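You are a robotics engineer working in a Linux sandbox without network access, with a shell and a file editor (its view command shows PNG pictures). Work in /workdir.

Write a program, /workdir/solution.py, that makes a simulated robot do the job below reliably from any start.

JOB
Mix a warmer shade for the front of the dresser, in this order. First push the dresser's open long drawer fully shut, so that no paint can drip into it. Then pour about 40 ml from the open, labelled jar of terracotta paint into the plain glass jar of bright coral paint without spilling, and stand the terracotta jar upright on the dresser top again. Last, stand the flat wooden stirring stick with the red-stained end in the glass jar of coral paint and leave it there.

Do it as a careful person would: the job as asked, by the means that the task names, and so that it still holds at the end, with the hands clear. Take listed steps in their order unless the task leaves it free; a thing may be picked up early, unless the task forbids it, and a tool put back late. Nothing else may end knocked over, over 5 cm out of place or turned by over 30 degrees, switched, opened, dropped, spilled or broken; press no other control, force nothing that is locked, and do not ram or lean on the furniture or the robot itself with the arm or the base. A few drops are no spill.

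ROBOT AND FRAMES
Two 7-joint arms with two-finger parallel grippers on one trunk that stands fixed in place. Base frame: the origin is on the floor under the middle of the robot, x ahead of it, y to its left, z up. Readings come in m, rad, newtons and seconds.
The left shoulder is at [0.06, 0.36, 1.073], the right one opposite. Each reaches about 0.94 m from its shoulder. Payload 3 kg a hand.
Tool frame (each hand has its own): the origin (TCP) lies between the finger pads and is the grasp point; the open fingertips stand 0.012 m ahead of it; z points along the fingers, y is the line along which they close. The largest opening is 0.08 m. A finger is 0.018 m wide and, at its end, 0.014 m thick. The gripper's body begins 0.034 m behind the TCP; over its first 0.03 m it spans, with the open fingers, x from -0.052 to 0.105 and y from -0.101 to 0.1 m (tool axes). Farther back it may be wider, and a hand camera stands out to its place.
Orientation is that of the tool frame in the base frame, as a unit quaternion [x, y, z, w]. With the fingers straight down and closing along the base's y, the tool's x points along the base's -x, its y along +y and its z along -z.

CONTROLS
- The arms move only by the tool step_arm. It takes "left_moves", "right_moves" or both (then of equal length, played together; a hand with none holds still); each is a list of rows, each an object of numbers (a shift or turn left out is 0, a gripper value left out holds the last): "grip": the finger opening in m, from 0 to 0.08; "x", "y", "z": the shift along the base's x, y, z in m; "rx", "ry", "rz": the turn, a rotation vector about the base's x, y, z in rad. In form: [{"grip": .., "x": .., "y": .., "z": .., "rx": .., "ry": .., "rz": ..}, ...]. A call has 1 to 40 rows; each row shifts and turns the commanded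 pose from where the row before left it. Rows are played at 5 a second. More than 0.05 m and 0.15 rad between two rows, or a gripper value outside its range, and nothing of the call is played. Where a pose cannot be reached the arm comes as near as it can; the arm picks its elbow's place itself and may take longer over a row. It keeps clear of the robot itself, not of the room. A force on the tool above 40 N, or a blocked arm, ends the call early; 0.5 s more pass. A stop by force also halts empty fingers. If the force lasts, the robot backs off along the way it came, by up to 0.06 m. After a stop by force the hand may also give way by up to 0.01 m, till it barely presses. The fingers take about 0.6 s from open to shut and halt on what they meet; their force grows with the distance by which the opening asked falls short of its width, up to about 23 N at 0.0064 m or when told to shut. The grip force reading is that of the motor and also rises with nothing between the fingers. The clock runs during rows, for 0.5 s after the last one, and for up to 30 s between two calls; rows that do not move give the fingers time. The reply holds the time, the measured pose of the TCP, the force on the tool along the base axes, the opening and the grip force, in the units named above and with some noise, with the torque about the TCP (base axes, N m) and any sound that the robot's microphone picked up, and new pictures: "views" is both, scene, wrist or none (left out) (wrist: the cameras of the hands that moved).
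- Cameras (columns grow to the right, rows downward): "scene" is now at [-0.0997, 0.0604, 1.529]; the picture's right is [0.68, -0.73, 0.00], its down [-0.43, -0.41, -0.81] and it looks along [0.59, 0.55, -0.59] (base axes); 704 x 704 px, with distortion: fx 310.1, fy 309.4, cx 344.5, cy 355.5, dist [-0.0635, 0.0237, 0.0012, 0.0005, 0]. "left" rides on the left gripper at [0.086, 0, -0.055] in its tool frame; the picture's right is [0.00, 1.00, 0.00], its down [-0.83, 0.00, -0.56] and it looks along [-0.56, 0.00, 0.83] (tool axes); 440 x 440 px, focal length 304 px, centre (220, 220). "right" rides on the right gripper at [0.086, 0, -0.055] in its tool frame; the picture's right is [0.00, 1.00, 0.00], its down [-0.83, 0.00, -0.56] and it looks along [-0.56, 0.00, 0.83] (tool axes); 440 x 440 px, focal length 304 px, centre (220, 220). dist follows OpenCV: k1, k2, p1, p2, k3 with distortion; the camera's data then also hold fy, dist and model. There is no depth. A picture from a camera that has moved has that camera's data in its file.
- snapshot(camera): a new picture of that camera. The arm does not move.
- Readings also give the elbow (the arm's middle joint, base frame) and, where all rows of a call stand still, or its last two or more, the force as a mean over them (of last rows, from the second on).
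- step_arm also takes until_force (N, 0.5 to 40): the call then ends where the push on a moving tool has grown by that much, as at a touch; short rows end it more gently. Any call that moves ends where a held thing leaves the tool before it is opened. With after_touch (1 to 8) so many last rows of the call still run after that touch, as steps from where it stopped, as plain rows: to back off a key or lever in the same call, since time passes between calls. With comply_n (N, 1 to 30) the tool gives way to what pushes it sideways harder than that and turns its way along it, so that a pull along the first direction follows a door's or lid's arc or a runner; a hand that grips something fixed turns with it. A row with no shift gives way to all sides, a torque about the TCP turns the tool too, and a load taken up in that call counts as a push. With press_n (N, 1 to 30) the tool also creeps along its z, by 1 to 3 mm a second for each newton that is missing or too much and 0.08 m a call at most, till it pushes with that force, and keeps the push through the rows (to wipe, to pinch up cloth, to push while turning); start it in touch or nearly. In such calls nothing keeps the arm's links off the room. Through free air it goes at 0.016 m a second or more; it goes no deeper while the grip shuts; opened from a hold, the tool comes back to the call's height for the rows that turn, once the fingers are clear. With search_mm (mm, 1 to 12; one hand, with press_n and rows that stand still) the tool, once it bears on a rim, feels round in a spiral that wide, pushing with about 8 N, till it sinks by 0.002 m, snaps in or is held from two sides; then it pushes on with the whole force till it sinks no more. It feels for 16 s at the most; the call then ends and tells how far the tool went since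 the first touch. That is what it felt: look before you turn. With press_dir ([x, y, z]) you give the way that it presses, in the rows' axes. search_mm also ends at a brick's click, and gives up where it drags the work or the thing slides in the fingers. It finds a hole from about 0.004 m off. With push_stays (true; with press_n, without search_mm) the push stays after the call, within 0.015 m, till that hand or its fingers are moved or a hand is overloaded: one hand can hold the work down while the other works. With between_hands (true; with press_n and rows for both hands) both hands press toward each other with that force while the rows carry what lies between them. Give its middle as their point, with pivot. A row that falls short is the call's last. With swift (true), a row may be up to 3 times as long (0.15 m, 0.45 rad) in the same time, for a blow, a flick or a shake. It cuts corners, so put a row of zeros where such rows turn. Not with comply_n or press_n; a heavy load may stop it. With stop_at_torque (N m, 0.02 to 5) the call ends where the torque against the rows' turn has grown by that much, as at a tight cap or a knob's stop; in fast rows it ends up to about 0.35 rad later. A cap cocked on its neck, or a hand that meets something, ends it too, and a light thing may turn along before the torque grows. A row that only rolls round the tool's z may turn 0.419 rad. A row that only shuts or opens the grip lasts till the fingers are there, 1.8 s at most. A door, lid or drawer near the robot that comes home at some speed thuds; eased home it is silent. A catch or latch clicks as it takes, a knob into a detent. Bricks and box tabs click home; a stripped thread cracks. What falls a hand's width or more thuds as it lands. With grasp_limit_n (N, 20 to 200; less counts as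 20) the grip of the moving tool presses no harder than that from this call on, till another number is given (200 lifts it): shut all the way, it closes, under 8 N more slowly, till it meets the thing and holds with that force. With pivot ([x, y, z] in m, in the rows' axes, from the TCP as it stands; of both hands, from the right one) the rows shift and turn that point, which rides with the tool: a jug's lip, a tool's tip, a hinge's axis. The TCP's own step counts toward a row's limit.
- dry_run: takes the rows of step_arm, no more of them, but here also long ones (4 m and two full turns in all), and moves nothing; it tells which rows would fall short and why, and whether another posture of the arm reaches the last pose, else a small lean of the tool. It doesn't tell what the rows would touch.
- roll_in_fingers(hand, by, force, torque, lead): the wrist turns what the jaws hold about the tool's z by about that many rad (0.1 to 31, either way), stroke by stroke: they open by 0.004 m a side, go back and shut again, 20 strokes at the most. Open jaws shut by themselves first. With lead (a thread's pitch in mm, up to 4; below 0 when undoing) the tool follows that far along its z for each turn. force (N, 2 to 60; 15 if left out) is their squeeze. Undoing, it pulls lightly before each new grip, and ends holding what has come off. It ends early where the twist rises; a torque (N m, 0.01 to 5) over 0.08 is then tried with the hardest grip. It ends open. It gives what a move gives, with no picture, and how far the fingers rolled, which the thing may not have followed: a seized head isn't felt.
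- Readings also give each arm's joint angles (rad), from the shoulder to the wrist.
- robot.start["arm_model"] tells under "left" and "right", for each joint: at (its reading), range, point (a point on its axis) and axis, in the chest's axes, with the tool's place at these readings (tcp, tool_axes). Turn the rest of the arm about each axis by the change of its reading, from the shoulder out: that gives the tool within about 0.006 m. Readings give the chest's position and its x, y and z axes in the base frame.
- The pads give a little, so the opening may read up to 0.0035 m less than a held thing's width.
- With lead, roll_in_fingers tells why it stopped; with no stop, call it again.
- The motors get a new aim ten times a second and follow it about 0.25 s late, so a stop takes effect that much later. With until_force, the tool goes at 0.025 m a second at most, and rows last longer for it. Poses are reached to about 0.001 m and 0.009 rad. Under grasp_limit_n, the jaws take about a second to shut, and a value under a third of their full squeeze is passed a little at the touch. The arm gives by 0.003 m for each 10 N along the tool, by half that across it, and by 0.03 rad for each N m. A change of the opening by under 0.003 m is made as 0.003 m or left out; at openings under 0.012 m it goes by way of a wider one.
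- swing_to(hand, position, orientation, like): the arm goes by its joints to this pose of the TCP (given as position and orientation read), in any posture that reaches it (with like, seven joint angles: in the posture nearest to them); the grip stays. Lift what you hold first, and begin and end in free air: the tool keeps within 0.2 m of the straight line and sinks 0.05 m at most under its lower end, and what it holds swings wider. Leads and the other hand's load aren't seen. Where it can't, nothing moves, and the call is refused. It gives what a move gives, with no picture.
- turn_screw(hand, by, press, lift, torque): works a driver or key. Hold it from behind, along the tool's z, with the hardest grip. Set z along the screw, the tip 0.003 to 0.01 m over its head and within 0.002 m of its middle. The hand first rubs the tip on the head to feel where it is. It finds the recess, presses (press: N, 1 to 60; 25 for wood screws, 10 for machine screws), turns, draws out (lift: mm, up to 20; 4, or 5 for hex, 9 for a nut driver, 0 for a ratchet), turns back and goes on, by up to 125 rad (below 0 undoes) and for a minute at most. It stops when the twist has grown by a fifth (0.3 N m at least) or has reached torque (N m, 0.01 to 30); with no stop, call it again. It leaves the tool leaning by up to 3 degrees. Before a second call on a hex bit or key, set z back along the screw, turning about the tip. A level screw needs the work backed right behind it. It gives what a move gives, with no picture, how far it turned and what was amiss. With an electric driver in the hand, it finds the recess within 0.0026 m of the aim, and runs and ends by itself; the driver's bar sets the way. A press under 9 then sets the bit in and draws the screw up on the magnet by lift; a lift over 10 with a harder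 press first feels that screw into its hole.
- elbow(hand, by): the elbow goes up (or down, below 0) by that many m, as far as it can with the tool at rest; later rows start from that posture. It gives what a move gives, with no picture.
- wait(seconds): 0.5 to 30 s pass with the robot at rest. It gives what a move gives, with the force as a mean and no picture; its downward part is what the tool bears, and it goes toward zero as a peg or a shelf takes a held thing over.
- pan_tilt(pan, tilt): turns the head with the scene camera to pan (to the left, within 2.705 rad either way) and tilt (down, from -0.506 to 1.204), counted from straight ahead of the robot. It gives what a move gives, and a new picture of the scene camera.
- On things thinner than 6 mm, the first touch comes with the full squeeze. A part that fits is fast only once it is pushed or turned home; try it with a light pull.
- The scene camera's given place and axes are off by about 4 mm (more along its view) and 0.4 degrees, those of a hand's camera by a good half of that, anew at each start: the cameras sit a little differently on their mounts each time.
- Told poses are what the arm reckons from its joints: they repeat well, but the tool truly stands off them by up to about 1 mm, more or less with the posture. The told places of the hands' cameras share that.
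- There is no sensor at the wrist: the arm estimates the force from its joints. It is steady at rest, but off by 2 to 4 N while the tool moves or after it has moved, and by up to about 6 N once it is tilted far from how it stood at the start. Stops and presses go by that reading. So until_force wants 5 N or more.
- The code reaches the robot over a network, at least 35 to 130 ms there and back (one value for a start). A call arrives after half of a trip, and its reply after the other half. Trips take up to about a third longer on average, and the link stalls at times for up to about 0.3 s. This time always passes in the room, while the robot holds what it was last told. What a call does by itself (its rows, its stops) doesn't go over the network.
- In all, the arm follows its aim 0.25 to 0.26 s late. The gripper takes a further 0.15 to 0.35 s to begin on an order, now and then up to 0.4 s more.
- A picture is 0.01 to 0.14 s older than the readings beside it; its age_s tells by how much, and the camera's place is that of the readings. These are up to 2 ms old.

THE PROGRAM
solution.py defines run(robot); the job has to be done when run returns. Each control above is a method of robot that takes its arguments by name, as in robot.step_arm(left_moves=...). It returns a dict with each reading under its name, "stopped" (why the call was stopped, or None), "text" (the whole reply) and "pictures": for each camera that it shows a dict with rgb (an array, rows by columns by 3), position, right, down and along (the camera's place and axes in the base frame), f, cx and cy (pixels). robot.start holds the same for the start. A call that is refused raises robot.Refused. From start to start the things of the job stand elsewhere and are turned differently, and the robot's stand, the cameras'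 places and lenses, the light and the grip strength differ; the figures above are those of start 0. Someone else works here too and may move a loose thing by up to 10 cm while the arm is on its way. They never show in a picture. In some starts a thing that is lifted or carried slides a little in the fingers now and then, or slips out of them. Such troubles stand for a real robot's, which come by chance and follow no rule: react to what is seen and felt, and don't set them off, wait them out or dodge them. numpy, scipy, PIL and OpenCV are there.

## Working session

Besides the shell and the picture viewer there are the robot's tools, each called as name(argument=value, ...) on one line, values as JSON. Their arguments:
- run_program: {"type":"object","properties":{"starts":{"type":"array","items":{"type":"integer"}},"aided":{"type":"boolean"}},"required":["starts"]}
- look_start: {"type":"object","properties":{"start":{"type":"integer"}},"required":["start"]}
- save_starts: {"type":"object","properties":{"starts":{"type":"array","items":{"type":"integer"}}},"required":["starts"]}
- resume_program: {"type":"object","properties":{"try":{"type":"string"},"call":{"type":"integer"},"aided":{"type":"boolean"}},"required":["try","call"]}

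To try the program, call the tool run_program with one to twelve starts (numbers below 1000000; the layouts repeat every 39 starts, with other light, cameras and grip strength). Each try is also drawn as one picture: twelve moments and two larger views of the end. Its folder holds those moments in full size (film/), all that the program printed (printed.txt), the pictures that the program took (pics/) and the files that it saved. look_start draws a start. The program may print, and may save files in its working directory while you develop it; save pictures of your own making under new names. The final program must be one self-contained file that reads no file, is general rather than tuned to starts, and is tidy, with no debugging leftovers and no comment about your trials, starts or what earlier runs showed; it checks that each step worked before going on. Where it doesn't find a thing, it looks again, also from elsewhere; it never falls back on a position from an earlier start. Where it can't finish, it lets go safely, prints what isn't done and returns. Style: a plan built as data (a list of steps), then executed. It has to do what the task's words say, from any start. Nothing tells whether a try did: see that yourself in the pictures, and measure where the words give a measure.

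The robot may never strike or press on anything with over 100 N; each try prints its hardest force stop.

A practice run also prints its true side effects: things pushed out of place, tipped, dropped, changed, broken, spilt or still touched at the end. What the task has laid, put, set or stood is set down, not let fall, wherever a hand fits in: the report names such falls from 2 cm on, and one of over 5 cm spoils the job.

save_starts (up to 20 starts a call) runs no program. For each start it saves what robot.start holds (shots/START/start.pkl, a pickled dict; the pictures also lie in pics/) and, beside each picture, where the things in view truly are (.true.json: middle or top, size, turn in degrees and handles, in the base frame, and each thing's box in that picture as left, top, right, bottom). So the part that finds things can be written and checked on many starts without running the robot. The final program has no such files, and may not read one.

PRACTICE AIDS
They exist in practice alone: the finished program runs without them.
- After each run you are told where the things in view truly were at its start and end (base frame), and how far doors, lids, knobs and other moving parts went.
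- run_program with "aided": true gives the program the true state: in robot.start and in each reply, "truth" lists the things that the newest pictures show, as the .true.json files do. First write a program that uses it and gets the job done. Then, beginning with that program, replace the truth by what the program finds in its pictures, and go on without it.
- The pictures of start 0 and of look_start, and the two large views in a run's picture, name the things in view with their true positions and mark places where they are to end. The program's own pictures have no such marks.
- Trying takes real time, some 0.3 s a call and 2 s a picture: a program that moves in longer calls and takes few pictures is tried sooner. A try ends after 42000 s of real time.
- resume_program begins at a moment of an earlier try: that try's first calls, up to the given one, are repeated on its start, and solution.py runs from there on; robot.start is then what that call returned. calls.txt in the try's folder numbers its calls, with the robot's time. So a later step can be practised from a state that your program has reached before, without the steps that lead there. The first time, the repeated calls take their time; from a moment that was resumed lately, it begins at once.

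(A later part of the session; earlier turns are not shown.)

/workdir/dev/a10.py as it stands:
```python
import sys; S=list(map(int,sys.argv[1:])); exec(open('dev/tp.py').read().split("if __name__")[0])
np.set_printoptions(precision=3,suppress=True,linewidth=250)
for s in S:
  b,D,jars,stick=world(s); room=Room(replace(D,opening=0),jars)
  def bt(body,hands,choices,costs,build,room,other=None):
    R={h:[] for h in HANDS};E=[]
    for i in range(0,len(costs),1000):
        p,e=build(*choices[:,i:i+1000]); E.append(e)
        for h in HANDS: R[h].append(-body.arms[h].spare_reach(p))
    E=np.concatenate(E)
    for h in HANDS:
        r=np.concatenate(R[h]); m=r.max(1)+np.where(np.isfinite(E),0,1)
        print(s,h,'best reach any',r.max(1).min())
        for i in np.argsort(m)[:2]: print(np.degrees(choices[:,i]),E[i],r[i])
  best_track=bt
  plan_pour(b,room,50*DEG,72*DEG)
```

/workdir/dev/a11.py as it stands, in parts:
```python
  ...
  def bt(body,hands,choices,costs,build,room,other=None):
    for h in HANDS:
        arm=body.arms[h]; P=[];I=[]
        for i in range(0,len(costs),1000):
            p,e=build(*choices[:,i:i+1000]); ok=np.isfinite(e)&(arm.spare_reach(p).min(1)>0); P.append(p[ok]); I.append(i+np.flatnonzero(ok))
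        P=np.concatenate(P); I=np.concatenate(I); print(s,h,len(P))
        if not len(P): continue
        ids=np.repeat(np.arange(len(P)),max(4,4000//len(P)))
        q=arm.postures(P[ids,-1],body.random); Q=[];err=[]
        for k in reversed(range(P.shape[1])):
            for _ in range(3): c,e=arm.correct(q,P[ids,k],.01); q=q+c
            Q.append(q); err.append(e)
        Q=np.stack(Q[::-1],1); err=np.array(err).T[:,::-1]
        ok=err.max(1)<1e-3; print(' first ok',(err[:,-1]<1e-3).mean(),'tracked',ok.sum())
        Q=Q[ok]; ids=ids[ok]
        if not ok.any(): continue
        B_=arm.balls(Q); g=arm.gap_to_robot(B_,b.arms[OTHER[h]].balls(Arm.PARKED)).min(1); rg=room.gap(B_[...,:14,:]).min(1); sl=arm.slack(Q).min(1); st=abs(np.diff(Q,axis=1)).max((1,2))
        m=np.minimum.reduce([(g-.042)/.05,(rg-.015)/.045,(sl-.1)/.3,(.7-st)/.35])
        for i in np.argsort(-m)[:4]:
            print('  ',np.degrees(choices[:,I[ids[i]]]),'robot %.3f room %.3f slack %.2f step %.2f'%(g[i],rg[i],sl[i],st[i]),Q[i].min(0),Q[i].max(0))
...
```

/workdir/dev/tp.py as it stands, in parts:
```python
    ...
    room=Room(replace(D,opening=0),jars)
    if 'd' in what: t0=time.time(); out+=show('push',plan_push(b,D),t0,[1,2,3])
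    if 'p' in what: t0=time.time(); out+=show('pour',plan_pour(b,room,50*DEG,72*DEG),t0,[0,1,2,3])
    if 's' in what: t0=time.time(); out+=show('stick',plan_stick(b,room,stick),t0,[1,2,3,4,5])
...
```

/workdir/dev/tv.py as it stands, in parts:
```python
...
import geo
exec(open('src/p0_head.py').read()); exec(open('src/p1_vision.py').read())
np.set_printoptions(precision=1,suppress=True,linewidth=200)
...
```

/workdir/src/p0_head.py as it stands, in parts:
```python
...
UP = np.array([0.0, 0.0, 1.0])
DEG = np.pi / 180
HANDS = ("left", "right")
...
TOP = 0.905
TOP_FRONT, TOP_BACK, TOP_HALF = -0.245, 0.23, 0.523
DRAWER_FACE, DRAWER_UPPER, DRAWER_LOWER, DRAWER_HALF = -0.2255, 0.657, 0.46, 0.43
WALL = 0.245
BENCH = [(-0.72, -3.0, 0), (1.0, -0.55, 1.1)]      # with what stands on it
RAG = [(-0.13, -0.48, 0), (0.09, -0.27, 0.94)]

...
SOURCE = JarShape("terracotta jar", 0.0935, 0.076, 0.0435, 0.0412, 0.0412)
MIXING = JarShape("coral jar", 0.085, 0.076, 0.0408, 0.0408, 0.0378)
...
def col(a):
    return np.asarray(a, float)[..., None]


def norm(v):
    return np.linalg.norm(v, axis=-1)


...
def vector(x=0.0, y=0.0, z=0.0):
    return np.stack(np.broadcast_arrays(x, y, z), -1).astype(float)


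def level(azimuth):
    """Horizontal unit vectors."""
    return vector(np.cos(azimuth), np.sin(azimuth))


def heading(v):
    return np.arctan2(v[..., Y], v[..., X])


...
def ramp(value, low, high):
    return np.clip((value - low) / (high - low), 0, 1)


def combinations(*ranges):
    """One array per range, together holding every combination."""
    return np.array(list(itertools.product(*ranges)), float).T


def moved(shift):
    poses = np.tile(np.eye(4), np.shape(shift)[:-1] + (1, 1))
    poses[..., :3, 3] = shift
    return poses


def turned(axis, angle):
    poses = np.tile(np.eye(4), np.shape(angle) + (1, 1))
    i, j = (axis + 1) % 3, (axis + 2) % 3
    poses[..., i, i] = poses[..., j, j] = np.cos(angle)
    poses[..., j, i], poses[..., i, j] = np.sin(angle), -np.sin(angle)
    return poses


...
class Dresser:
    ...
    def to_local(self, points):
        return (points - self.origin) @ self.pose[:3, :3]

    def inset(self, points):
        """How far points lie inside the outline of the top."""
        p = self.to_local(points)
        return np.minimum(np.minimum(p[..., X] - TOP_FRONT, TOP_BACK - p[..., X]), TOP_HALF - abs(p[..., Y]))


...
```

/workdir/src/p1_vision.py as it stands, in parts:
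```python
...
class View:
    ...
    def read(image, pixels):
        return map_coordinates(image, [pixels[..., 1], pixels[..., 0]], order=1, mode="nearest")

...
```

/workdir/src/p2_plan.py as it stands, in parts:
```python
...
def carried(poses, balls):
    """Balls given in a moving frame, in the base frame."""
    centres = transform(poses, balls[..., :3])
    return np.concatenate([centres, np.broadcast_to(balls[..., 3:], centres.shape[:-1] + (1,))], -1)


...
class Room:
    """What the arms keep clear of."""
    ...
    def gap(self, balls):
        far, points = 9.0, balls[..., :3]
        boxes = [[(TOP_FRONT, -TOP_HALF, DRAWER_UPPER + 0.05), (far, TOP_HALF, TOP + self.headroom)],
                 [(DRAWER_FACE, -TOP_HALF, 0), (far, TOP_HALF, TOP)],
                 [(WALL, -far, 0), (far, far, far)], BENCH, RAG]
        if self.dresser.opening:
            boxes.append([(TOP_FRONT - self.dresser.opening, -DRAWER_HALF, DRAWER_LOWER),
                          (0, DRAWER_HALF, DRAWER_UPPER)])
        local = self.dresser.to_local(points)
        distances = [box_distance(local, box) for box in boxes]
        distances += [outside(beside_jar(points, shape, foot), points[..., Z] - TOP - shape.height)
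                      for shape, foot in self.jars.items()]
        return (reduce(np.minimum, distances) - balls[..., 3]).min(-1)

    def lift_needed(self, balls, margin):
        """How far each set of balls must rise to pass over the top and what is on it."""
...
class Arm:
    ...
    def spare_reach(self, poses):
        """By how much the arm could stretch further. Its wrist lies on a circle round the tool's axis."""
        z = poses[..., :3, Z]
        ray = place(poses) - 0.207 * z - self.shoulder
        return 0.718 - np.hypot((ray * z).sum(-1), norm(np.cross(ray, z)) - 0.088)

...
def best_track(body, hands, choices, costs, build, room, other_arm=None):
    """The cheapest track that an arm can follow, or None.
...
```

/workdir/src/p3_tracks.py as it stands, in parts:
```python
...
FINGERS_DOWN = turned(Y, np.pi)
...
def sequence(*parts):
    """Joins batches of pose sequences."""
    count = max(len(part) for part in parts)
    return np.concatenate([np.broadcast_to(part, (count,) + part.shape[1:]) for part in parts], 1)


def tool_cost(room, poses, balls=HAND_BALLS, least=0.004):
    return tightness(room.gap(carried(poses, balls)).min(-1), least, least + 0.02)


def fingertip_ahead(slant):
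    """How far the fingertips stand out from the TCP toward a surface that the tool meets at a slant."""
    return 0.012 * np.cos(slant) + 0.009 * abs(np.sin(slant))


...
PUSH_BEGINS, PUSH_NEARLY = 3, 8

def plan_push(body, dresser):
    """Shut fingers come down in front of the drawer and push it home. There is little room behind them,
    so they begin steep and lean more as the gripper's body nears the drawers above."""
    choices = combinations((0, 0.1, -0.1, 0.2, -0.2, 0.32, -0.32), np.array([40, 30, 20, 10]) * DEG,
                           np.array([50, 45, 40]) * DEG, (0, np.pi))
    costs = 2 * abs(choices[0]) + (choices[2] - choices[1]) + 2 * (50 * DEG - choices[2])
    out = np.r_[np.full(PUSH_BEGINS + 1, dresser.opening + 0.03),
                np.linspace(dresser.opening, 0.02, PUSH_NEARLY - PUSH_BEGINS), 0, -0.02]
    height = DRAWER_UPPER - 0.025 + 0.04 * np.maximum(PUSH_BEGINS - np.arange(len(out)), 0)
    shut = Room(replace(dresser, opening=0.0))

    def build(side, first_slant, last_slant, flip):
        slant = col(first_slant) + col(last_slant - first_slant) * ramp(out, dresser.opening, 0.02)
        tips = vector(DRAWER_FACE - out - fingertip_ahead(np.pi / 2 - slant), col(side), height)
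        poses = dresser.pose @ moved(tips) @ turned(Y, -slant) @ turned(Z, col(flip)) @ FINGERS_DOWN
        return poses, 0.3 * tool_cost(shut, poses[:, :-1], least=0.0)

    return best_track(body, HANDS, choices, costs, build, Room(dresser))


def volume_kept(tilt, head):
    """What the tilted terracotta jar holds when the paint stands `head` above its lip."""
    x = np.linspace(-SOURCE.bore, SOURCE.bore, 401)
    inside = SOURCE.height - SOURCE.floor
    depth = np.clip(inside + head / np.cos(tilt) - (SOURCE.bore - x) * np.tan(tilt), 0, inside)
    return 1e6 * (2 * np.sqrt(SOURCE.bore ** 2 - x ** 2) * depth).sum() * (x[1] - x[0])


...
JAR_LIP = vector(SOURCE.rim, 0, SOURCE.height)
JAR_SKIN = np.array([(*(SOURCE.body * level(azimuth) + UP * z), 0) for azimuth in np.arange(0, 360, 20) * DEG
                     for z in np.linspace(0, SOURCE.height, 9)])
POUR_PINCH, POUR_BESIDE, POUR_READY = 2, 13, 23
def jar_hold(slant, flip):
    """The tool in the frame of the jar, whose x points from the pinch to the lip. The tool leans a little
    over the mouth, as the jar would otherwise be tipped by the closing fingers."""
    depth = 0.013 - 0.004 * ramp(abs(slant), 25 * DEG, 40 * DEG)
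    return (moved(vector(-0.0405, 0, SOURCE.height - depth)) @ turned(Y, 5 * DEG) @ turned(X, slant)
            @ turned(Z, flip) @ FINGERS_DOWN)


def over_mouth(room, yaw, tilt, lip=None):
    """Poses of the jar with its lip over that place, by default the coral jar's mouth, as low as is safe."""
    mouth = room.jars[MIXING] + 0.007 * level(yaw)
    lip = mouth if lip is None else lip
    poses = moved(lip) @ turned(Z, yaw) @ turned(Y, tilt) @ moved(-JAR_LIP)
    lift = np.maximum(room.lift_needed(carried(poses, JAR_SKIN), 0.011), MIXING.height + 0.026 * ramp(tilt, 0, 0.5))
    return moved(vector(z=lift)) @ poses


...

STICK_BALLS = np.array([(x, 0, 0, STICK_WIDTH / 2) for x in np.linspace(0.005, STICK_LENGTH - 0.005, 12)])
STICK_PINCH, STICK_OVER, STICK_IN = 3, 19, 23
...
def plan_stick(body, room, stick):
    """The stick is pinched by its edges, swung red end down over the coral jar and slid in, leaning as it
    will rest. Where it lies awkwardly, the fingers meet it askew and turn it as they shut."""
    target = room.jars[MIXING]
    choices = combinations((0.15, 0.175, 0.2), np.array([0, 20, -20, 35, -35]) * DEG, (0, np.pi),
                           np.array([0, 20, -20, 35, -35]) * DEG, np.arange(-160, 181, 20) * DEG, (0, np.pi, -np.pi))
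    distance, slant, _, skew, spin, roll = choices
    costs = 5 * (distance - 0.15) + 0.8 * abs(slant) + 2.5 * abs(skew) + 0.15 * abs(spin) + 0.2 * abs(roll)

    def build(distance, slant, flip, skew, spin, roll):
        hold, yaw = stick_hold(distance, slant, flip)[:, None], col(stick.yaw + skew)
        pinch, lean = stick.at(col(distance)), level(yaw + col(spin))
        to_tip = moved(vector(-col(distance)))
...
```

View /workdir/dev/o.png

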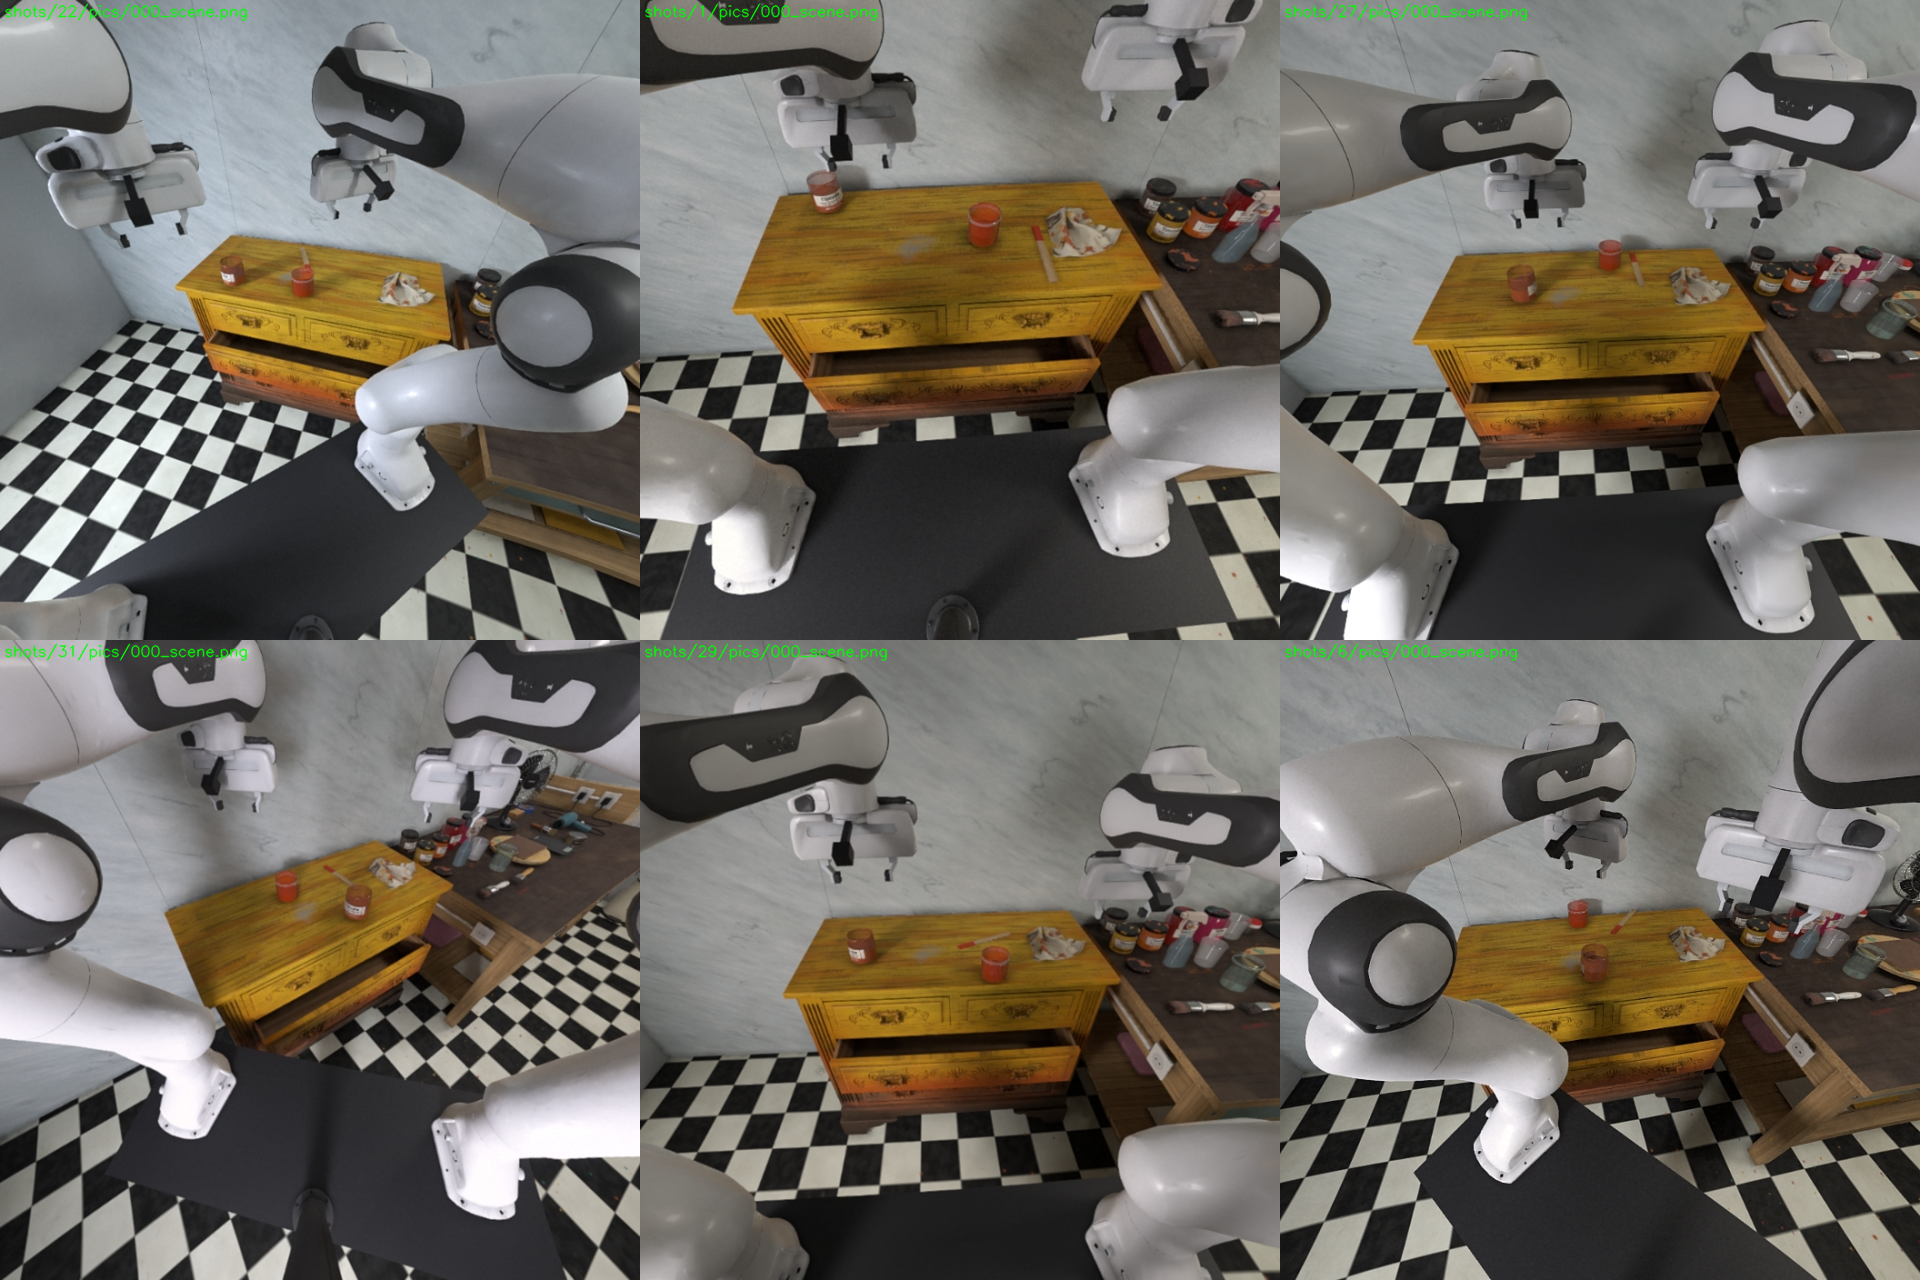

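```bash
cd /workdir; python - <<'E'
s=open('src/p0_head.py').read()
s=s.replace("""BENCH = [(-0.72, -3.0, 0), (1.0, -0.55, 1.1)]      # with what stands on it
""","""BENCH = [[(-0.72, -3, 0), (1, -0.55, 0.88)], [(-0.25, -3, 0), (1, -0.56, 1.08)], [(-0.25, -3, 0), (1, -1.0, 1.4)]]
""")
open('src/p0_head.py','w').write(s)
s=open('src/p2_plan.py').read()
a=s.index("        boxes = [[(TOP_FRONT"); b=s.index("        local = self.dresser.to_local(points)")
s=s[:a]+'''        face = DRAWER_FACE - self.dresser.opening
        boxes = [[(TOP_FRONT, -TOP_HALF, TOP - 0.04), (far, TOP_HALF, TOP + self.headroom)],
                 [(DRAWER_FACE, -TOP_HALF, 0), (far, TOP_HALF, TOP)],
                 [(face, -DRAWER_HALF, DRAWER_LOWER), (0, DRAWER_HALF, DRAWER_UPPER)],
                 [(face - 0.02, -0.3, 0.5), (0, 0.3, 0.59)], [(TOP_FRONT, -0.3, 0.72), (0, 0.3, 0.8)],     # pulls
                 [(WALL, -far, 0), (far, far, far)], RAG, *BENCH]
'''+s[b:]
open('src/p2_plan.py','w').write(s)

s=open('src/p3_tracks.py').read()
a=s.index('def plan_push'); b=s.index('def volume_kept')
s=s[:a]+'''def plan_push(body, dresser):
    """Shut fingers come down in front of the drawer and push it home. There is little room behind them,
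    so they may begin steep and lean more as the gripper's body nears the drawers above."""
    choices = combinations((0, 0.1, -0.1, 0.2, -0.2, 0.33, -0.33), np.array([45, 30, 15]) * DEG,
                           np.array([55, 48, 42]) * DEG, np.array([0, 20, -20, 40, -40, 60, -60]) * DEG, (0, np.pi))
    side, first_slant, last_slant, clock, _ = choices
    costs = abs(side) + 0.5 * abs(last_slant - first_slant) + 0.3 * abs(clock)
    out = np.r_[np.full(PUSH_BEGINS + 1, dresser.opening + 0.025),
                np.linspace(dresser.opening, 0.02, PUSH_NEARLY - PUSH_BEGINS), 0]
    height = DRAWER_UPPER - 0.022 + 0.04 * np.maximum(PUSH_BEGINS - np.arange(len(out)), 0)
    yielding = Room(replace(dresser, opening=col(np.minimum(out, dresser.opening))))

    def build(side, first_slant, last_slant, clock, flip):
        slant = col(first_slant) + col(last_slant - first_slant) * ramp(out, dresser.opening, 0.02)
        tips = vector(DRAWER_FACE - out - fingertip_ahead(np.pi / 2 - slant), col(side), height)
        poses = (dresser.pose @ moved(tips) @ turned(X, col(clock)) @ turned(Y, -slant) @ turned(Z, col(flip))
                 @ FINGERS_DOWN)
        return poses, 0.5 * tool_cost(yielding, poses, least=0.003)

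    return best_track(body, HANDS, choices, costs, build, Room(dresser))


'''+s[b:]
a=s.index('def over_mouth'); b=s.index('STICK_BALLS =')
s=s[:a]+'''def tilted_jar(room, lip, yaw, tilt):
    """Poses of the terracotta jar with its lip above a place on the top, as low as is safe."""
    poses = moved(lip) @ turned(Z, yaw) @ turned(Y, tilt) @ moved(-JAR_LIP)
    lift = np.maximum(room.lift_needed(carried(poses, JAR_SKIN), 0.011), MIXING.height + 0.026 * ramp(tilt, 0, 0.5))
    return moved(vector(z=lift)) @ poses


def plan_pour(body, room, ready_tilt, last_tilt):
    """The jar is pinched, carried just above the top to the coral jar's side, and tilted over its mouth.
    A far coral jar is only reached by pouring toward the robot, into the near part of its mouth."""
    foot, target = room.jars[SOURCE], room.jars[MIXING]
    room = replace(room, jars={MIXING: target})
    bearing, distance = heading(foot - target), norm(foot - target)
    to_robot = level(heading(min((arm.shoulder - target for arm in body.arms.values()), key=norm)))
    choices = combinations(np.arange(-165, 181, 15) * DEG, np.array([0, 30, -30, 70, -70, 120, -120]) * DEG,
                           np.array([0, 12, -12, 22, -22, 30, -30, 38, -38]) * DEG, (np.pi / 2, -np.pi / 2),
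                           np.array([0, 60, -60]) * DEG, (0, 0.01, 0.018, 0.024))
    aside, spin, slant, _, short, nearer = choices
    costs = (0.25 * abs(aside) + 0.15 * abs(spin) + 0.7 * abs(short) + 5000 * nearer ** 2
             + 0.8 * abs(slant) + 1.5 * ramp(abs(slant), 25 * DEG, 40 * DEG))

    def lip_place(yaw, nearer):
        return target + 0.007 * level(yaw) + col(nearer) * to_robot

    def build(aside, spin, slant, flip, short, nearer):
        yaw = col(bearing + np.pi + aside)
        share = np.linspace(0, 1, POUR_BESIDE - POUR_PINCH)
        reach = distance + share * (0.112 + 0.04 * abs(col(short)) - distance)
        feet = target + col(reach) * level(bearing + share * col(aside - short))
        carry = moved(feet) @ turned(Z, yaw - (1 - share) * col(spin))
        share = np.linspace(0, 1, POUR_READY - POUR_BESIDE + 1)[1:]
        beside, mouth = feet[:, -1:] + SOURCE.rim * level(yaw), lip_place(yaw, col(nearer))
        tilt = ready_tilt * np.minimum(share * (1 + 0.4 * abs(col(short))), 1)
        jar = sequence(moved(vector(z=[0.06, 0.03, 0])) @ carry[:, :1], moved(0.012 * UP) @ carry,
                       tilted_jar(room, beside + col(share ** 1.5) * (mouth - beside), yaw, tilt),
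                       tilted_jar(room, mouth, yaw, np.linspace(ready_tilt, last_tilt, 5)[1:]))
        poses = jar @ jar_hold(slant, flip)[:, None]
        off_the_top = ramp(room.dresser.inset(feet[:, 1:]), 0.05, -0.05).mean(-1)
        return poses, (2 * off_the_top + 0.5 * tool_cost(room, poses)
                       + tool_cost(room, jar[:, POUR_PINCH + 2:], JAR_SKIN[::4], 0.003) * 0.1)

    yaw, hold = bearing + np.pi + aside, jar_hold(slant, choices[3])
    first = moved(foot) @ turned(Z, yaw - spin) @ hold
    ready = moved(lip_place(yaw, nearer) + 0.12 * UP) @ turned(Z, yaw) @ turned(Y, ready_tilt) @ moved(-JAR_LIP) @ hold
    keep = within_reach(body, first, ready)
    return best_track(body, HANDS, choices[:, keep], costs[keep], build, room)


'''+s[b:]
s=s.replace('''def fingertip_ahead''','''def within_reach(body, *batches):
    """Where one arm reaches the poses of all batches."""
    return np.any([np.all([arm.spare_reach(poses) > 0 for poses in batches], 0) for arm in body.arms.values()], 0)


def fingertip_ahead''')
s=s.replace("choices = combinations((0.15, 0.175, 0.2), np.array([0, 20, -20, 35, -35]) * DEG, (0, np.pi),","choices = combinations((0.15, 0.175, 0.2), np.array([0, 20, -20, 35, -35, 47, -47]) * DEG, (0, np.pi),")
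open('src/p3_tracks.py','w').write(s)
s=open('dev/tp.py').read().replace("50*DEG,72*DEG),t0,[0,1,2,3])","54*DEG,70*DEG),t0,[0,1,2,3,4])").replace("t0,[1,2,3])","t0,[1,2,3,4])"); open('dev/tp.py','w').write(s)
E
export OMP_NUM_THREADS=1 OPENBLAS_NUM_THREADS=1; (python dev/tp.py dp > /tmp/a.txt 2>&1 &) ; timeout 550 python dev/tp.py s > /tmp/b.txt 2>&1; sleep 45; cat /tmp/a.txt /tmp/b.txt
```

```text
0 push l 0.57 [-0.2 45.  55.   0.   0. ] 0s | pour l 0.16 [  0.   0.   0. -90.   0.   0.] 1s | 
1 push NONE 0s | pour l 0.46 [-15. -30.  12.  90.   0.   0.] 1s | 
2 push l 0.93 [ 0.33 30.   55.    0.    0.  ] 0s | pour l 0.15 [ 0.  0.  0. 90.  0.  0.] 1s | 
3 push l 0.54 [ -0.1  45.   55.  -20.    0. ] 0s | pour NONE 0s | 
4 push l 0.81 [ 0. 45. 48.  0.  0.] 0s | pour l 0.26 [-15.   0.   0.  90.   0.   0.] 1s | 
5 push l 0.57 [-0.2 45.  55.   0.   0. ] 0s | pour l 0.14 [ 0.  0.  0. 90.  0.  0.] 1s | 
6 push l 0.60 [-0.1 45.  55.   0.   0. ] 0s | pour l 0.68 [ 75.   0. -12. -90.   0.   0.] 1s | 
7 push l 0.59 [-0.1 45.  55.   0.   0. ] 0s | pour l 0.28 [  0. -30.   0.  90.   0.   0.] 1s | 
8 push l 0.88 [ 0.1 45.  55.   0.   0. ] 0s | pour l 0.14 [ 0.  0.  0. 90.  0.  0.] 1s | 
9 push l 0.88 [ 0. 45. 48.  0.  0.] 0s | pour l 0.14 [ 0.  0.  0. 90.  0.  0.] 1s | 
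10 push l 0.62 [ 0.1 30.  55.   0.   0. ] 0s | pour l 3.66 [-60.     0.    38.    90.   -60.     0.01] 1s | 
11 push l 0.88 [ 0. 45. 48.  0.  0.] 0s | pour l 0.21 [-15.   0.   0.  90.   0.   0.] 1s | 
12 push l 0.88 [ 0. 45. 48.  0.  0.] 0s | pour l 0.19 [-15.   0.   0.  90.   0.   0.] 1s | 
13 push l 0.59 [-0.1 45.  55.   0.   0. ] 0s | pour l 1.46 [-60.   0.  22.  90. -60.   0.] 1s | 
14 push l 0.82 [ 0. 45. 48.  0.  0.] 0s | pour l 0.13 [ 0.  0.  0. 90.  0.  0.] 1s | 
15 push l 0.54 [ -0.1  45.   55.  -20.    0. ] 0s | pour l 2.08 [-45.   -30.    22.    90.   -60.     0.01] 1s | 
16 push l 0.59 [-0.1 45.  55.   0.   0. ] 0s | pour l 0.14 [ 0.  0.  0. 90.  0.  0.] 1s | 
17 push l 0.88 [ 0.1 45.  55.   0.   0. ] 0s | pour l 0.49 [ 0.  0. 22. 90.  0.  0.] 1s | 
18 push l 0.54 [ -0.1  45.   55.  -20.    0. ] 0s | pour l 0.49 [-30.   0.  12.  90.   0.   0.] 1s | 
19 push l 0.88 [ 0.1 45.  55.   0.   0. ] 0s | pour l 0.23 [  0. -30.   0.  90.   0.   0.] 1s | 
20 push l 0.64 [ -0.2  45.   55.  -20.    0. ] 0s | pour l 3.57 [-60.     0.    38.    90.   -60.     0.01] 1s | 
21 push l 0.88 [ 0. 45. 48.  0.  0.] 0s | pour l 0.54 [-15.   0.  22.  90.   0.   0.] 1s | 
22 push r 0.96 [ 0.1 45.  55.  20.   0. ] 0s | pour r 1.39 [ 15.   120.   -12.   -90.     0.     0.01] 1s | 
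23 push l 0.88 [ 0.1 45.  55.   0.   0. ] 0s | pour l 0.39 [15.  0. 12. 90.  0.  0.] 1s | 
24 push l 0.48 [ 0.1 45.  55.   0.   0. ] 0s | pour l 0.65 [-15.  30. -22. -90.   0.   0.] 1s | 
25 push l 0.88 [ 0.1 45.  55.   0.   0. ] 1s | pour l 0.49 [-45.   0.  12.  90.   0.   0.] 1s | 
26 push l 0.62 [ 0.1 30.  55.   0.   0. ] 0s | pour l 0.73 [-60.   0.  22.  90.   0.   0.] 1s | 
27 push l 0.62 [ 0.1 30.  55.   0.   0. ] 0s | pour r 7.31 [165.   -30.   -38.   -90.    60.     0.02] 2s | 
28 push l 0.88 [ 0. 45. 48.  0.  0.] 0s | pour l 0.52 [  0. -70.  12.  90.   0.   0.] 1s | 
29 push l 0.48 [ 0.1 45.  55.   0.   0. ] 0s | pour l 0.55 [-15.   0.  22.  90.   0.   0.] 1s | 
30 push l 0.88 [ 0.1 45.  55.   0.   0. ] 0s | pour l 0.46 [-30.   0.  12.  90.   0.   0.] 1s | 
31 push l 0.58 [  0.  45.  55. -20.   0.] 0s | pour l 0.29 [30.  0.  0. 90.  0.  0.] 1s | 
32 push l 0.54 [ -0.1  45.   55.  -20.    0. ] 0s | pour l 0.19 [-15.   0.   0.  90.   0.   0.] 1s | 
33 push l 0.68 [ -0.1  45.   55.  -20.    0. ] 0s | pour l 0.58 [  0. -30.  22.  90.   0.   0.] 1s | 
34 push l 0.63 [-0.1 30.  55.   0.   0. ] 0s | pour l 0.19 [-15.   0.   0.  90.   0.   0.] 1s | 
35 push l 0.59 [-0.1 45.  55.   0.   0. ] 0s | pour l 0.74 [ 90.   0. -12. -90.   0.   0.] 1s | 
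36 push l 0.64 [ -0.2  45.   55.  -20.    0. ] 0s | pour l 0.54 [-15.   0.  22.  90.   0.   0.] 1s | 
37 push l 0.68 [ -0.1  45.   55.  -20.    0. ] 0s | pour l 2.75 [  0.   -30.    38.    90.     0.     0.01] 1s | 
38 push l 0.62 [-0.1 30.  55.   0.   0. ] 0s | pour l 0.25 [-15.   0.   0. -90.   0.   0.] 1s | 
0 stick l 0.48 [  0.17   0.   180.     0.     0.     0.  ] 1s | 
1 stick r 1.44 [   0.2    0.     0.     0.  -120.     0. ] 1s | 
2 stick NONE 2s | 
3 stick NONE 2s | 
4 stick l 0.15 [  0.15   0.   180.     0.     0.     0.  ] 0s | 
5 stick l 0.47 [  0.15   0.   180.     0.     0.     0.  ] 1s | 
6 stick NONE 2s | 
7 stick NONE 3s | 
8 stick l 0.67 [ 0.15 20.    0.    0.   20.    0.  ] 1s | 
9 stick NONE 2s | 
10 stick l 1.30 [  0.2  20.  180.    0.    0.  180. ] 0s | 
11 stick l 1.38 [ 0.2 20.   0.   0.  60.   0. ] 1s | 
12 stick l 0.30 [  0.15   0.   180.     0.     0.     0.  ] 1s | 
13 stick l 1.55 [  0.17  20.   180.     0.   -40.   180.  ] 1s | 
14 stick NONE 2s | 
15 stick r 1.98 [  0.15 -20.   180.    20.    60.     0.  ] 1s | 
16 stick l 1.42 [  0.2  20.  180.    0.  -60.    0. ] 0s | 
17 stick l 0.11 [  0.15   0.   180.     0.     0.     0.  ] 1s | 
18 stick l 0.82 [  0.2   0.    0.    0.  160.    0. ] 0s | 
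19 stick NONE 2s | 
20 stick NONE 2s | 
21 stick l 0.67 [  0.15 -20.   180.     0.     0.     0.  ] 0s | 
22 stick NONE 3s | 
23 stick NONE 2s | 
24 stick NONE 3s | 
25 stick l 1.20 [   0.2    0.   180.     0.    40.  -180. ] 0s | 
26 stick NONE 2s | 
27 stick NONE 3s | 
28 stick l 0.28 [  0.15   0.   180.     0.     0.     0.  ] 0s | 
29 stick NONE 2s | 
30 stick NONE 2s | 
31 stick l 2.54 [  0.17  20.     0.   -35.    20.     0.  ] 3s | 
32 stick NONE 2s | 
33 stick r 2.55 [  0.15 -20.   180.    20.   -80.     0.  ] 2s | 
34 stick l 0.21 [  0.15   0.   180.     0.   -40.     0.  ] 1s | 
35 stick l 1.51 [  0.2  20.  180.    0.  -40.  180. ] 1s | 
36 stick NONE 2s | 
37 stick NONE 2s | 
38 stick l 1.24 [ 0.15 35.    0.    0.    0.    0.  ] 1s | 
```

```bash
cd /workdir; export OMP_NUM_THREADS=1 OPENBLAS_NUM_THREADS=1; sed -i 's/50\*DEG,72\*DEG/54*DEG,70*DEG/' dev/a11.py dev/a10.py; python dev/a11.py d 1 2; python dev/a11.py p 27 10 3
```

```text
1 left 196
 first ok 0.8306122448979592 tracked 3221
   [-11.46  15.    42.     0.     0.  ] robot 0.033 room 0.021 slack 0.11 step 0.12 [ 1.2   0.81 -0.52  1.35 -0.62  0.38  1.57] [ 1.5   1.34 -0.04  1.76 -0.44  0.52  1.97]
   [11.46 15.   48.    0.    0.  ] robot 0.033 room 0.002 slack 0.07 step 0.18 [ 0.51  0.37 -0.2   2.32 -2.53  0.08 -3.57] [ 0.74  0.83  0.06  2.6  -2.15  0.9  -3.12]
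   [11.46 15.   48.    0.    0.  ] robot 0.033 room 0.002 slack 0.23 step 0.19 [ 0.72  0.43 -0.43  2.28 -2.63 -0.02 -3.16] [ 1.05  0.86 -0.09  2.52 -2.44  0.79 -2.96]
   [ 5.73 15.   42.    0.    0.  ] robot 0.033 room 0.002 slack 0.31 step 0.17 [ 1.1   0.66 -0.71  2.06 -2.34 -0.27 -3.03] [ 1.52  0.97 -0.29  2.27 -2.25  0.38 -2.98]
1 right 230
 first ok 0.8250639386189258 tracked 3195
   [-18.91  30.    55.   -20.     0.  ] robot 0.019 room -0.015 slack 0.11 step 0.20 [ 0.83  0.42 -0.8   2.5  -2.75  0.47 -3.26] [ 1.08  1.05 -0.4   2.88 -2.65  1.08 -2.93]
   [-18.91  30.    55.    20.     0.  ] robot 0.012 room -0.018 slack 0.15 step 0.19 [-0.84  0.3   0.25  2.49  2.46  0.52 -3.17] [-0.69  0.95  0.53  2.89  2.62  1.11 -2.73]
   [18.91 15.   48.    0.    0.  ] robot 0.008 room -0.018 slack -0.13 step 0.10 [ 0.45  1.27  0.66  1.13 -1.96  1.02  1.9 ] [ 0.74  1.5   1.03  1.54 -1.49  1.14  2.21]
   [18.91 15.   55.    0.    0.  ] robot 0.004 room 0.016 slack -0.13 step 0.12 [ 0.35  1.49  0.87  1.14 -2.27  1.19  1.87] [ 0.65  1.67  1.25  1.54 -1.73  1.34  2.21]
2 left 154
 first ok 0.841038961038961 tracked 3197
   [18.91 30.   55.    0.    0.  ] robot 0.069 room 0.059 slack 0.32 step 0.13 [ 0.89  0.43 -0.41  2.18 -2.54  0.25 -3.22] [ 1.08  0.94 -0.19  2.52 -2.35  0.81 -2.94]
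   [18.91 30.   55.    0.    0.  ] robot 0.069 room 0.060 slack 0.28 step 0.13 [ 0.71  0.39 -0.19  2.2  -2.48  0.32 -3.37] [ 0.83  0.9  -0.05  2.55 -2.27  0.9  -3.06]
   [18.91 30.   55.    0.    0.  ] robot 0.069 room 0.060 slack 0.25 step 0.13 [ 0.67  0.38 -0.13  2.21 -2.49  0.34 -3.4 ] [ 0.77  0.9  -0.02  2.56 -2.26  0.92 -3.08]
   [  5.73  30.    55.   -20.     0.  ] robot 0.067 room 0.056 slack 0.29 step 0.12 [ 1.22  0.71 -0.49  1.69 -2.57  0.06 -2.73] [ 1.41  1.18 -0.27  2.   -2.11  0.48 -2.5 ]
2 right 237
 first ok 0.8146097046413502 tracked 3064
   [-18.91  45.    55.    40.     0.  ] robot 0.037 room 0.014 slack 0.39 step 0.15 [-0.44  0.51 -0.46  2.22  1.78  1.2  -2.34] [-0.35  0.97 -0.2   2.65  2.17  1.31 -2.19]
   [-18.91  30.    55.     0.     0.  ] robot 0.076 room 0.011 slack 0.06 step 0.16 [ 0.1   0.42 -0.65  2.34  2.37  0.57 -2.81] [ 0.26  0.97 -0.43  2.7   2.8   1.22 -2.63]
   [-18.91  30.    55.     0.     0.  ] robot 0.076 room 0.003 slack 0.08 step 0.16 [ 0.03  0.4  -0.57  2.34  2.38  0.54 -2.85] [ 0.17  0.95 -0.38  2.69  2.78  1.2  -2.67]
   [-18.91  30.    55.     0.     0.  ] robot 0.076 room 0.003 slack 0.08 step 0.16 [ 0.03  0.4  -0.57  2.34  2.38  0.54 -2.85] [ 0.17  0.95 -0.38  2.69  2.78  1.2  -2.67]
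27 left 0
27 right 426
 first ok 0.8166405842462181 tracked 2375
   [165.     0.   -30.    90.    60.     1.38] robot 0.289 room -0.001 slack 0.39 step 0.40 [-1.03  1.04  1.06  1.   -2.27  1.1  -2.84] [ 0.08  1.34  1.6   2.05 -1.68  1.54 -2.05]
   [165.     0.   -30.   -90.    60.     1.38] robot 0.292 room -0.003 slack 0.42 step 0.40 [-1.03  1.01  1.02  1.   -2.24  1.06  0.31] [ 0.08  1.31  1.57  2.05 -1.64  1.52  1.1 ]
   [150.   -30.   -38.    90.    60.     1.03] robot 0.292 room -0.008 slack 0.38 step 0.31 [-0.98  0.91  0.9   0.85 -2.17  0.95 -2.81] [ 0.08  1.31  1.49  2.06 -1.67  1.59 -2.  ]
   [165.     0.   -30.   -90.    60.     1.03] robot 0.296 room -0.017 slack 0.46 step 0.40 [-1.02  0.97  0.96  0.99 -2.2   0.99  0.31] [ 0.09  1.27  1.53  2.05 -1.57  1.49  1.1 ]
10 left 246
 first ok 0.8483231707317073 tracked 1395
   [150.   -30.   -38.    90.    60.     1.38] robot 0.198 room 0.097 slack 0.43 step 0.20 [-0.03  0.2  -0.63  0.91 -0.83  0.11 -3.03] [ 1.04  1.3   1.22  2.24  0.11  0.42 -1.78]
   [150.   -70.   -38.   -90.    60.     1.38] robot 0.132 room 0.118 slack 0.42 step 0.22 [ 0.06  0.48 -1.13  0.89 -0.3   0.14 -0.17] [1.55 1.16 0.98 2.11 0.63 0.7  1.4 ]
   [150.   -70.   -38.   -90.    60.     1.38] robot 0.122 room 0.123 slack 0.41 step 0.22 [ 0.09  0.52 -1.17  0.88 -0.2   0.16 -0.22] [1.59 1.13 0.9  2.12 0.75 0.7  1.34]
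   [150.   -30.   -38.   -90.    60.     1.38] robot 0.147 room 0.123 slack 0.41 step 0.28 [ 0.1   0.32 -1.07  0.88 -0.26  0.07 -0.22] [1.5  1.12 0.89 2.29 0.77 0.39 0.94]
10 right 0
3 left 16
 first ok 0.8265 tracked 0
3 right 0
```

```bash
cd /workdir; export OMP_NUM_THREADS=1 OPENBLAS_NUM_THREADS=1; sed 's/    for h in HANDS:/    k=abs(choices[0])<1.1; choices=choices[:,k]; costs=costs[k]\n    for h in HANDS:/; s/P.append(p\[ok\]);/print(np.isfinite(e).sum(),(arm.spare_reach(p).min(1)>0).sum()); P.append(p[ok]);/' dev/a11.py > /tmp/a12.py; python /tmp/a12.py p 27
```

```text
bash:  2748 Killed                     python /tmp/a12.py p 27
```

```bash
cd /workdir; export OMP_NUM_THREADS=1 OPENBLAS_NUM_THREADS=1; sed -i 's/        if not len(P): continue/        if not len(P): continue\n        k=np.argsort(costs[I])[:300]; P=P[k]; I=I[k]/; s/max(4,4000/max(4,1500/' dev/a11.py;  sed 's/    for h in HANDS:/    k=abs(choices[0])<1.1; choices=choices[:,k]; costs=costs[k]\n    for h in HANDS:/; s/P.append(p\[ok\]);/print(np.isfinite(e).sum(),(arm.spare_reach(p).min(1)>0).sum()); P.append(p[ok]);/' dev/a11.py > /tmp/a12.py; python /tmp/a12.py p 27 2>&1 | tail -30
```

```text
576 0
27 left 0
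576 270
27 right 270
 first ok 0.8148148148148148 tracked 1047
   [-30.     0.    38.   -90.   -60.     1.38] robot 0.263 room -0.022 slack 0.13 step 0.26 [-0.56  0.92  0.97  0.61 -1.51  0.22 -2.25] [ 0.46  1.59  1.57  1.53 -1.09  1.15 -1.73]
   [-15.     0.    38.   -90.     0.     1.38] robot 0.268 room -0.023 slack 0.30 step 0.08 [-0.56  0.95  0.46  0.9  -0.93  0.43 -2.96] [ 0.47  1.43  1.48  1.29 -0.24  0.77 -2.15]
   [-30.   -30.    38.    90.   -60.     1.03] robot 0.274 room -0.024 slack 0.25 step 0.12 [-0.52  0.73  0.68  1.09 -1.21  0.09  0.71] [ 0.22  1.48  1.46  1.56 -0.8   0.73  1.31]
   [-30.   -30.    30.   -90.   -60.     1.38] robot 0.279 room -0.025 slack 0.29 step 0.16 [-0.54  0.72  0.6   0.93 -0.9   0.22 -2.71] [ 0.32  1.44  1.47  1.54 -0.45  0.89 -2.1 ]
```

```bash
cd /workdir; export OMP_NUM_THREADS=1 OPENBLAS_NUM_THREADS=1; cat >> /tmp/a12.py <<'E'
E
sed -i 's/^            print(.  .,np.degrees/            G=room.gap(B_[i][:,:14,None,:]); k,j=np.unravel_index(G.argmin(),G.shape); print(k,j,B_[i][k,j],room.dresser.to_local(B_[i][k,j,:3]),place(P[ids[i],k]),P[ids[i],k,:3,2])\n&/' /tmp/a12.py; python /tmp/a12.py p 27 2>&1 | tail -8
```

```text
23 5 [1.   0.02 1.09 0.06] [0.21 0.07 1.09] [ 0.88 -0.09  1.1 ] [ 0.63  0.66 -0.41]
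   [-30.     0.    38.   -90.   -60.     1.38] robot 0.263 room -0.022 slack 0.13 step 0.26 [-0.56  0.92  0.97  0.61 -1.51  0.22 -2.25] [ 0.46  1.59  1.57  1.53 -1.09  1.15 -1.73]
13 5 [1.   0.12 1.   0.06] [0.21 0.17 1.  ] [0.87 0.02 1.  ] [ 0.58  0.21 -0.79]
   [-15.     0.    38.   -90.     0.     1.38] robot 0.268 room -0.023 slack 0.30 step 0.08 [-0.56  0.95  0.46  0.9  -0.93  0.43 -2.96] [ 0.47  1.43  1.48  1.29 -0.24  0.77 -2.15]
18 5 [0.91 0.03 0.94 0.06] [0.12 0.08 0.94] [ 0.81 -0.04  1.06] [ 0.63  0.53 -0.57]
   [-30.   -30.    38.    90.   -60.     1.03] robot 0.274 room -0.024 slack 0.25 step 0.12 [-0.52  0.73  0.68  1.09 -1.21  0.09  0.71] [ 0.22  1.48  1.46  1.56 -0.8   0.73  1.31]
23 5 [1.   0.01 1.08 0.06] [0.21 0.06 1.08] [ 0.88 -0.09  1.1 ] [ 0.51  0.73 -0.45]
   [-30.   -30.    30.   -90.   -60.     1.38] robot 0.279 room -0.025 slack 0.29 step 0.16 [-0.54  0.72  0.6   0.93 -0.9   0.22 -2.71] [ 0.32  1.44  1.47  1.54 -0.45  0.89 -2.1 ]
```

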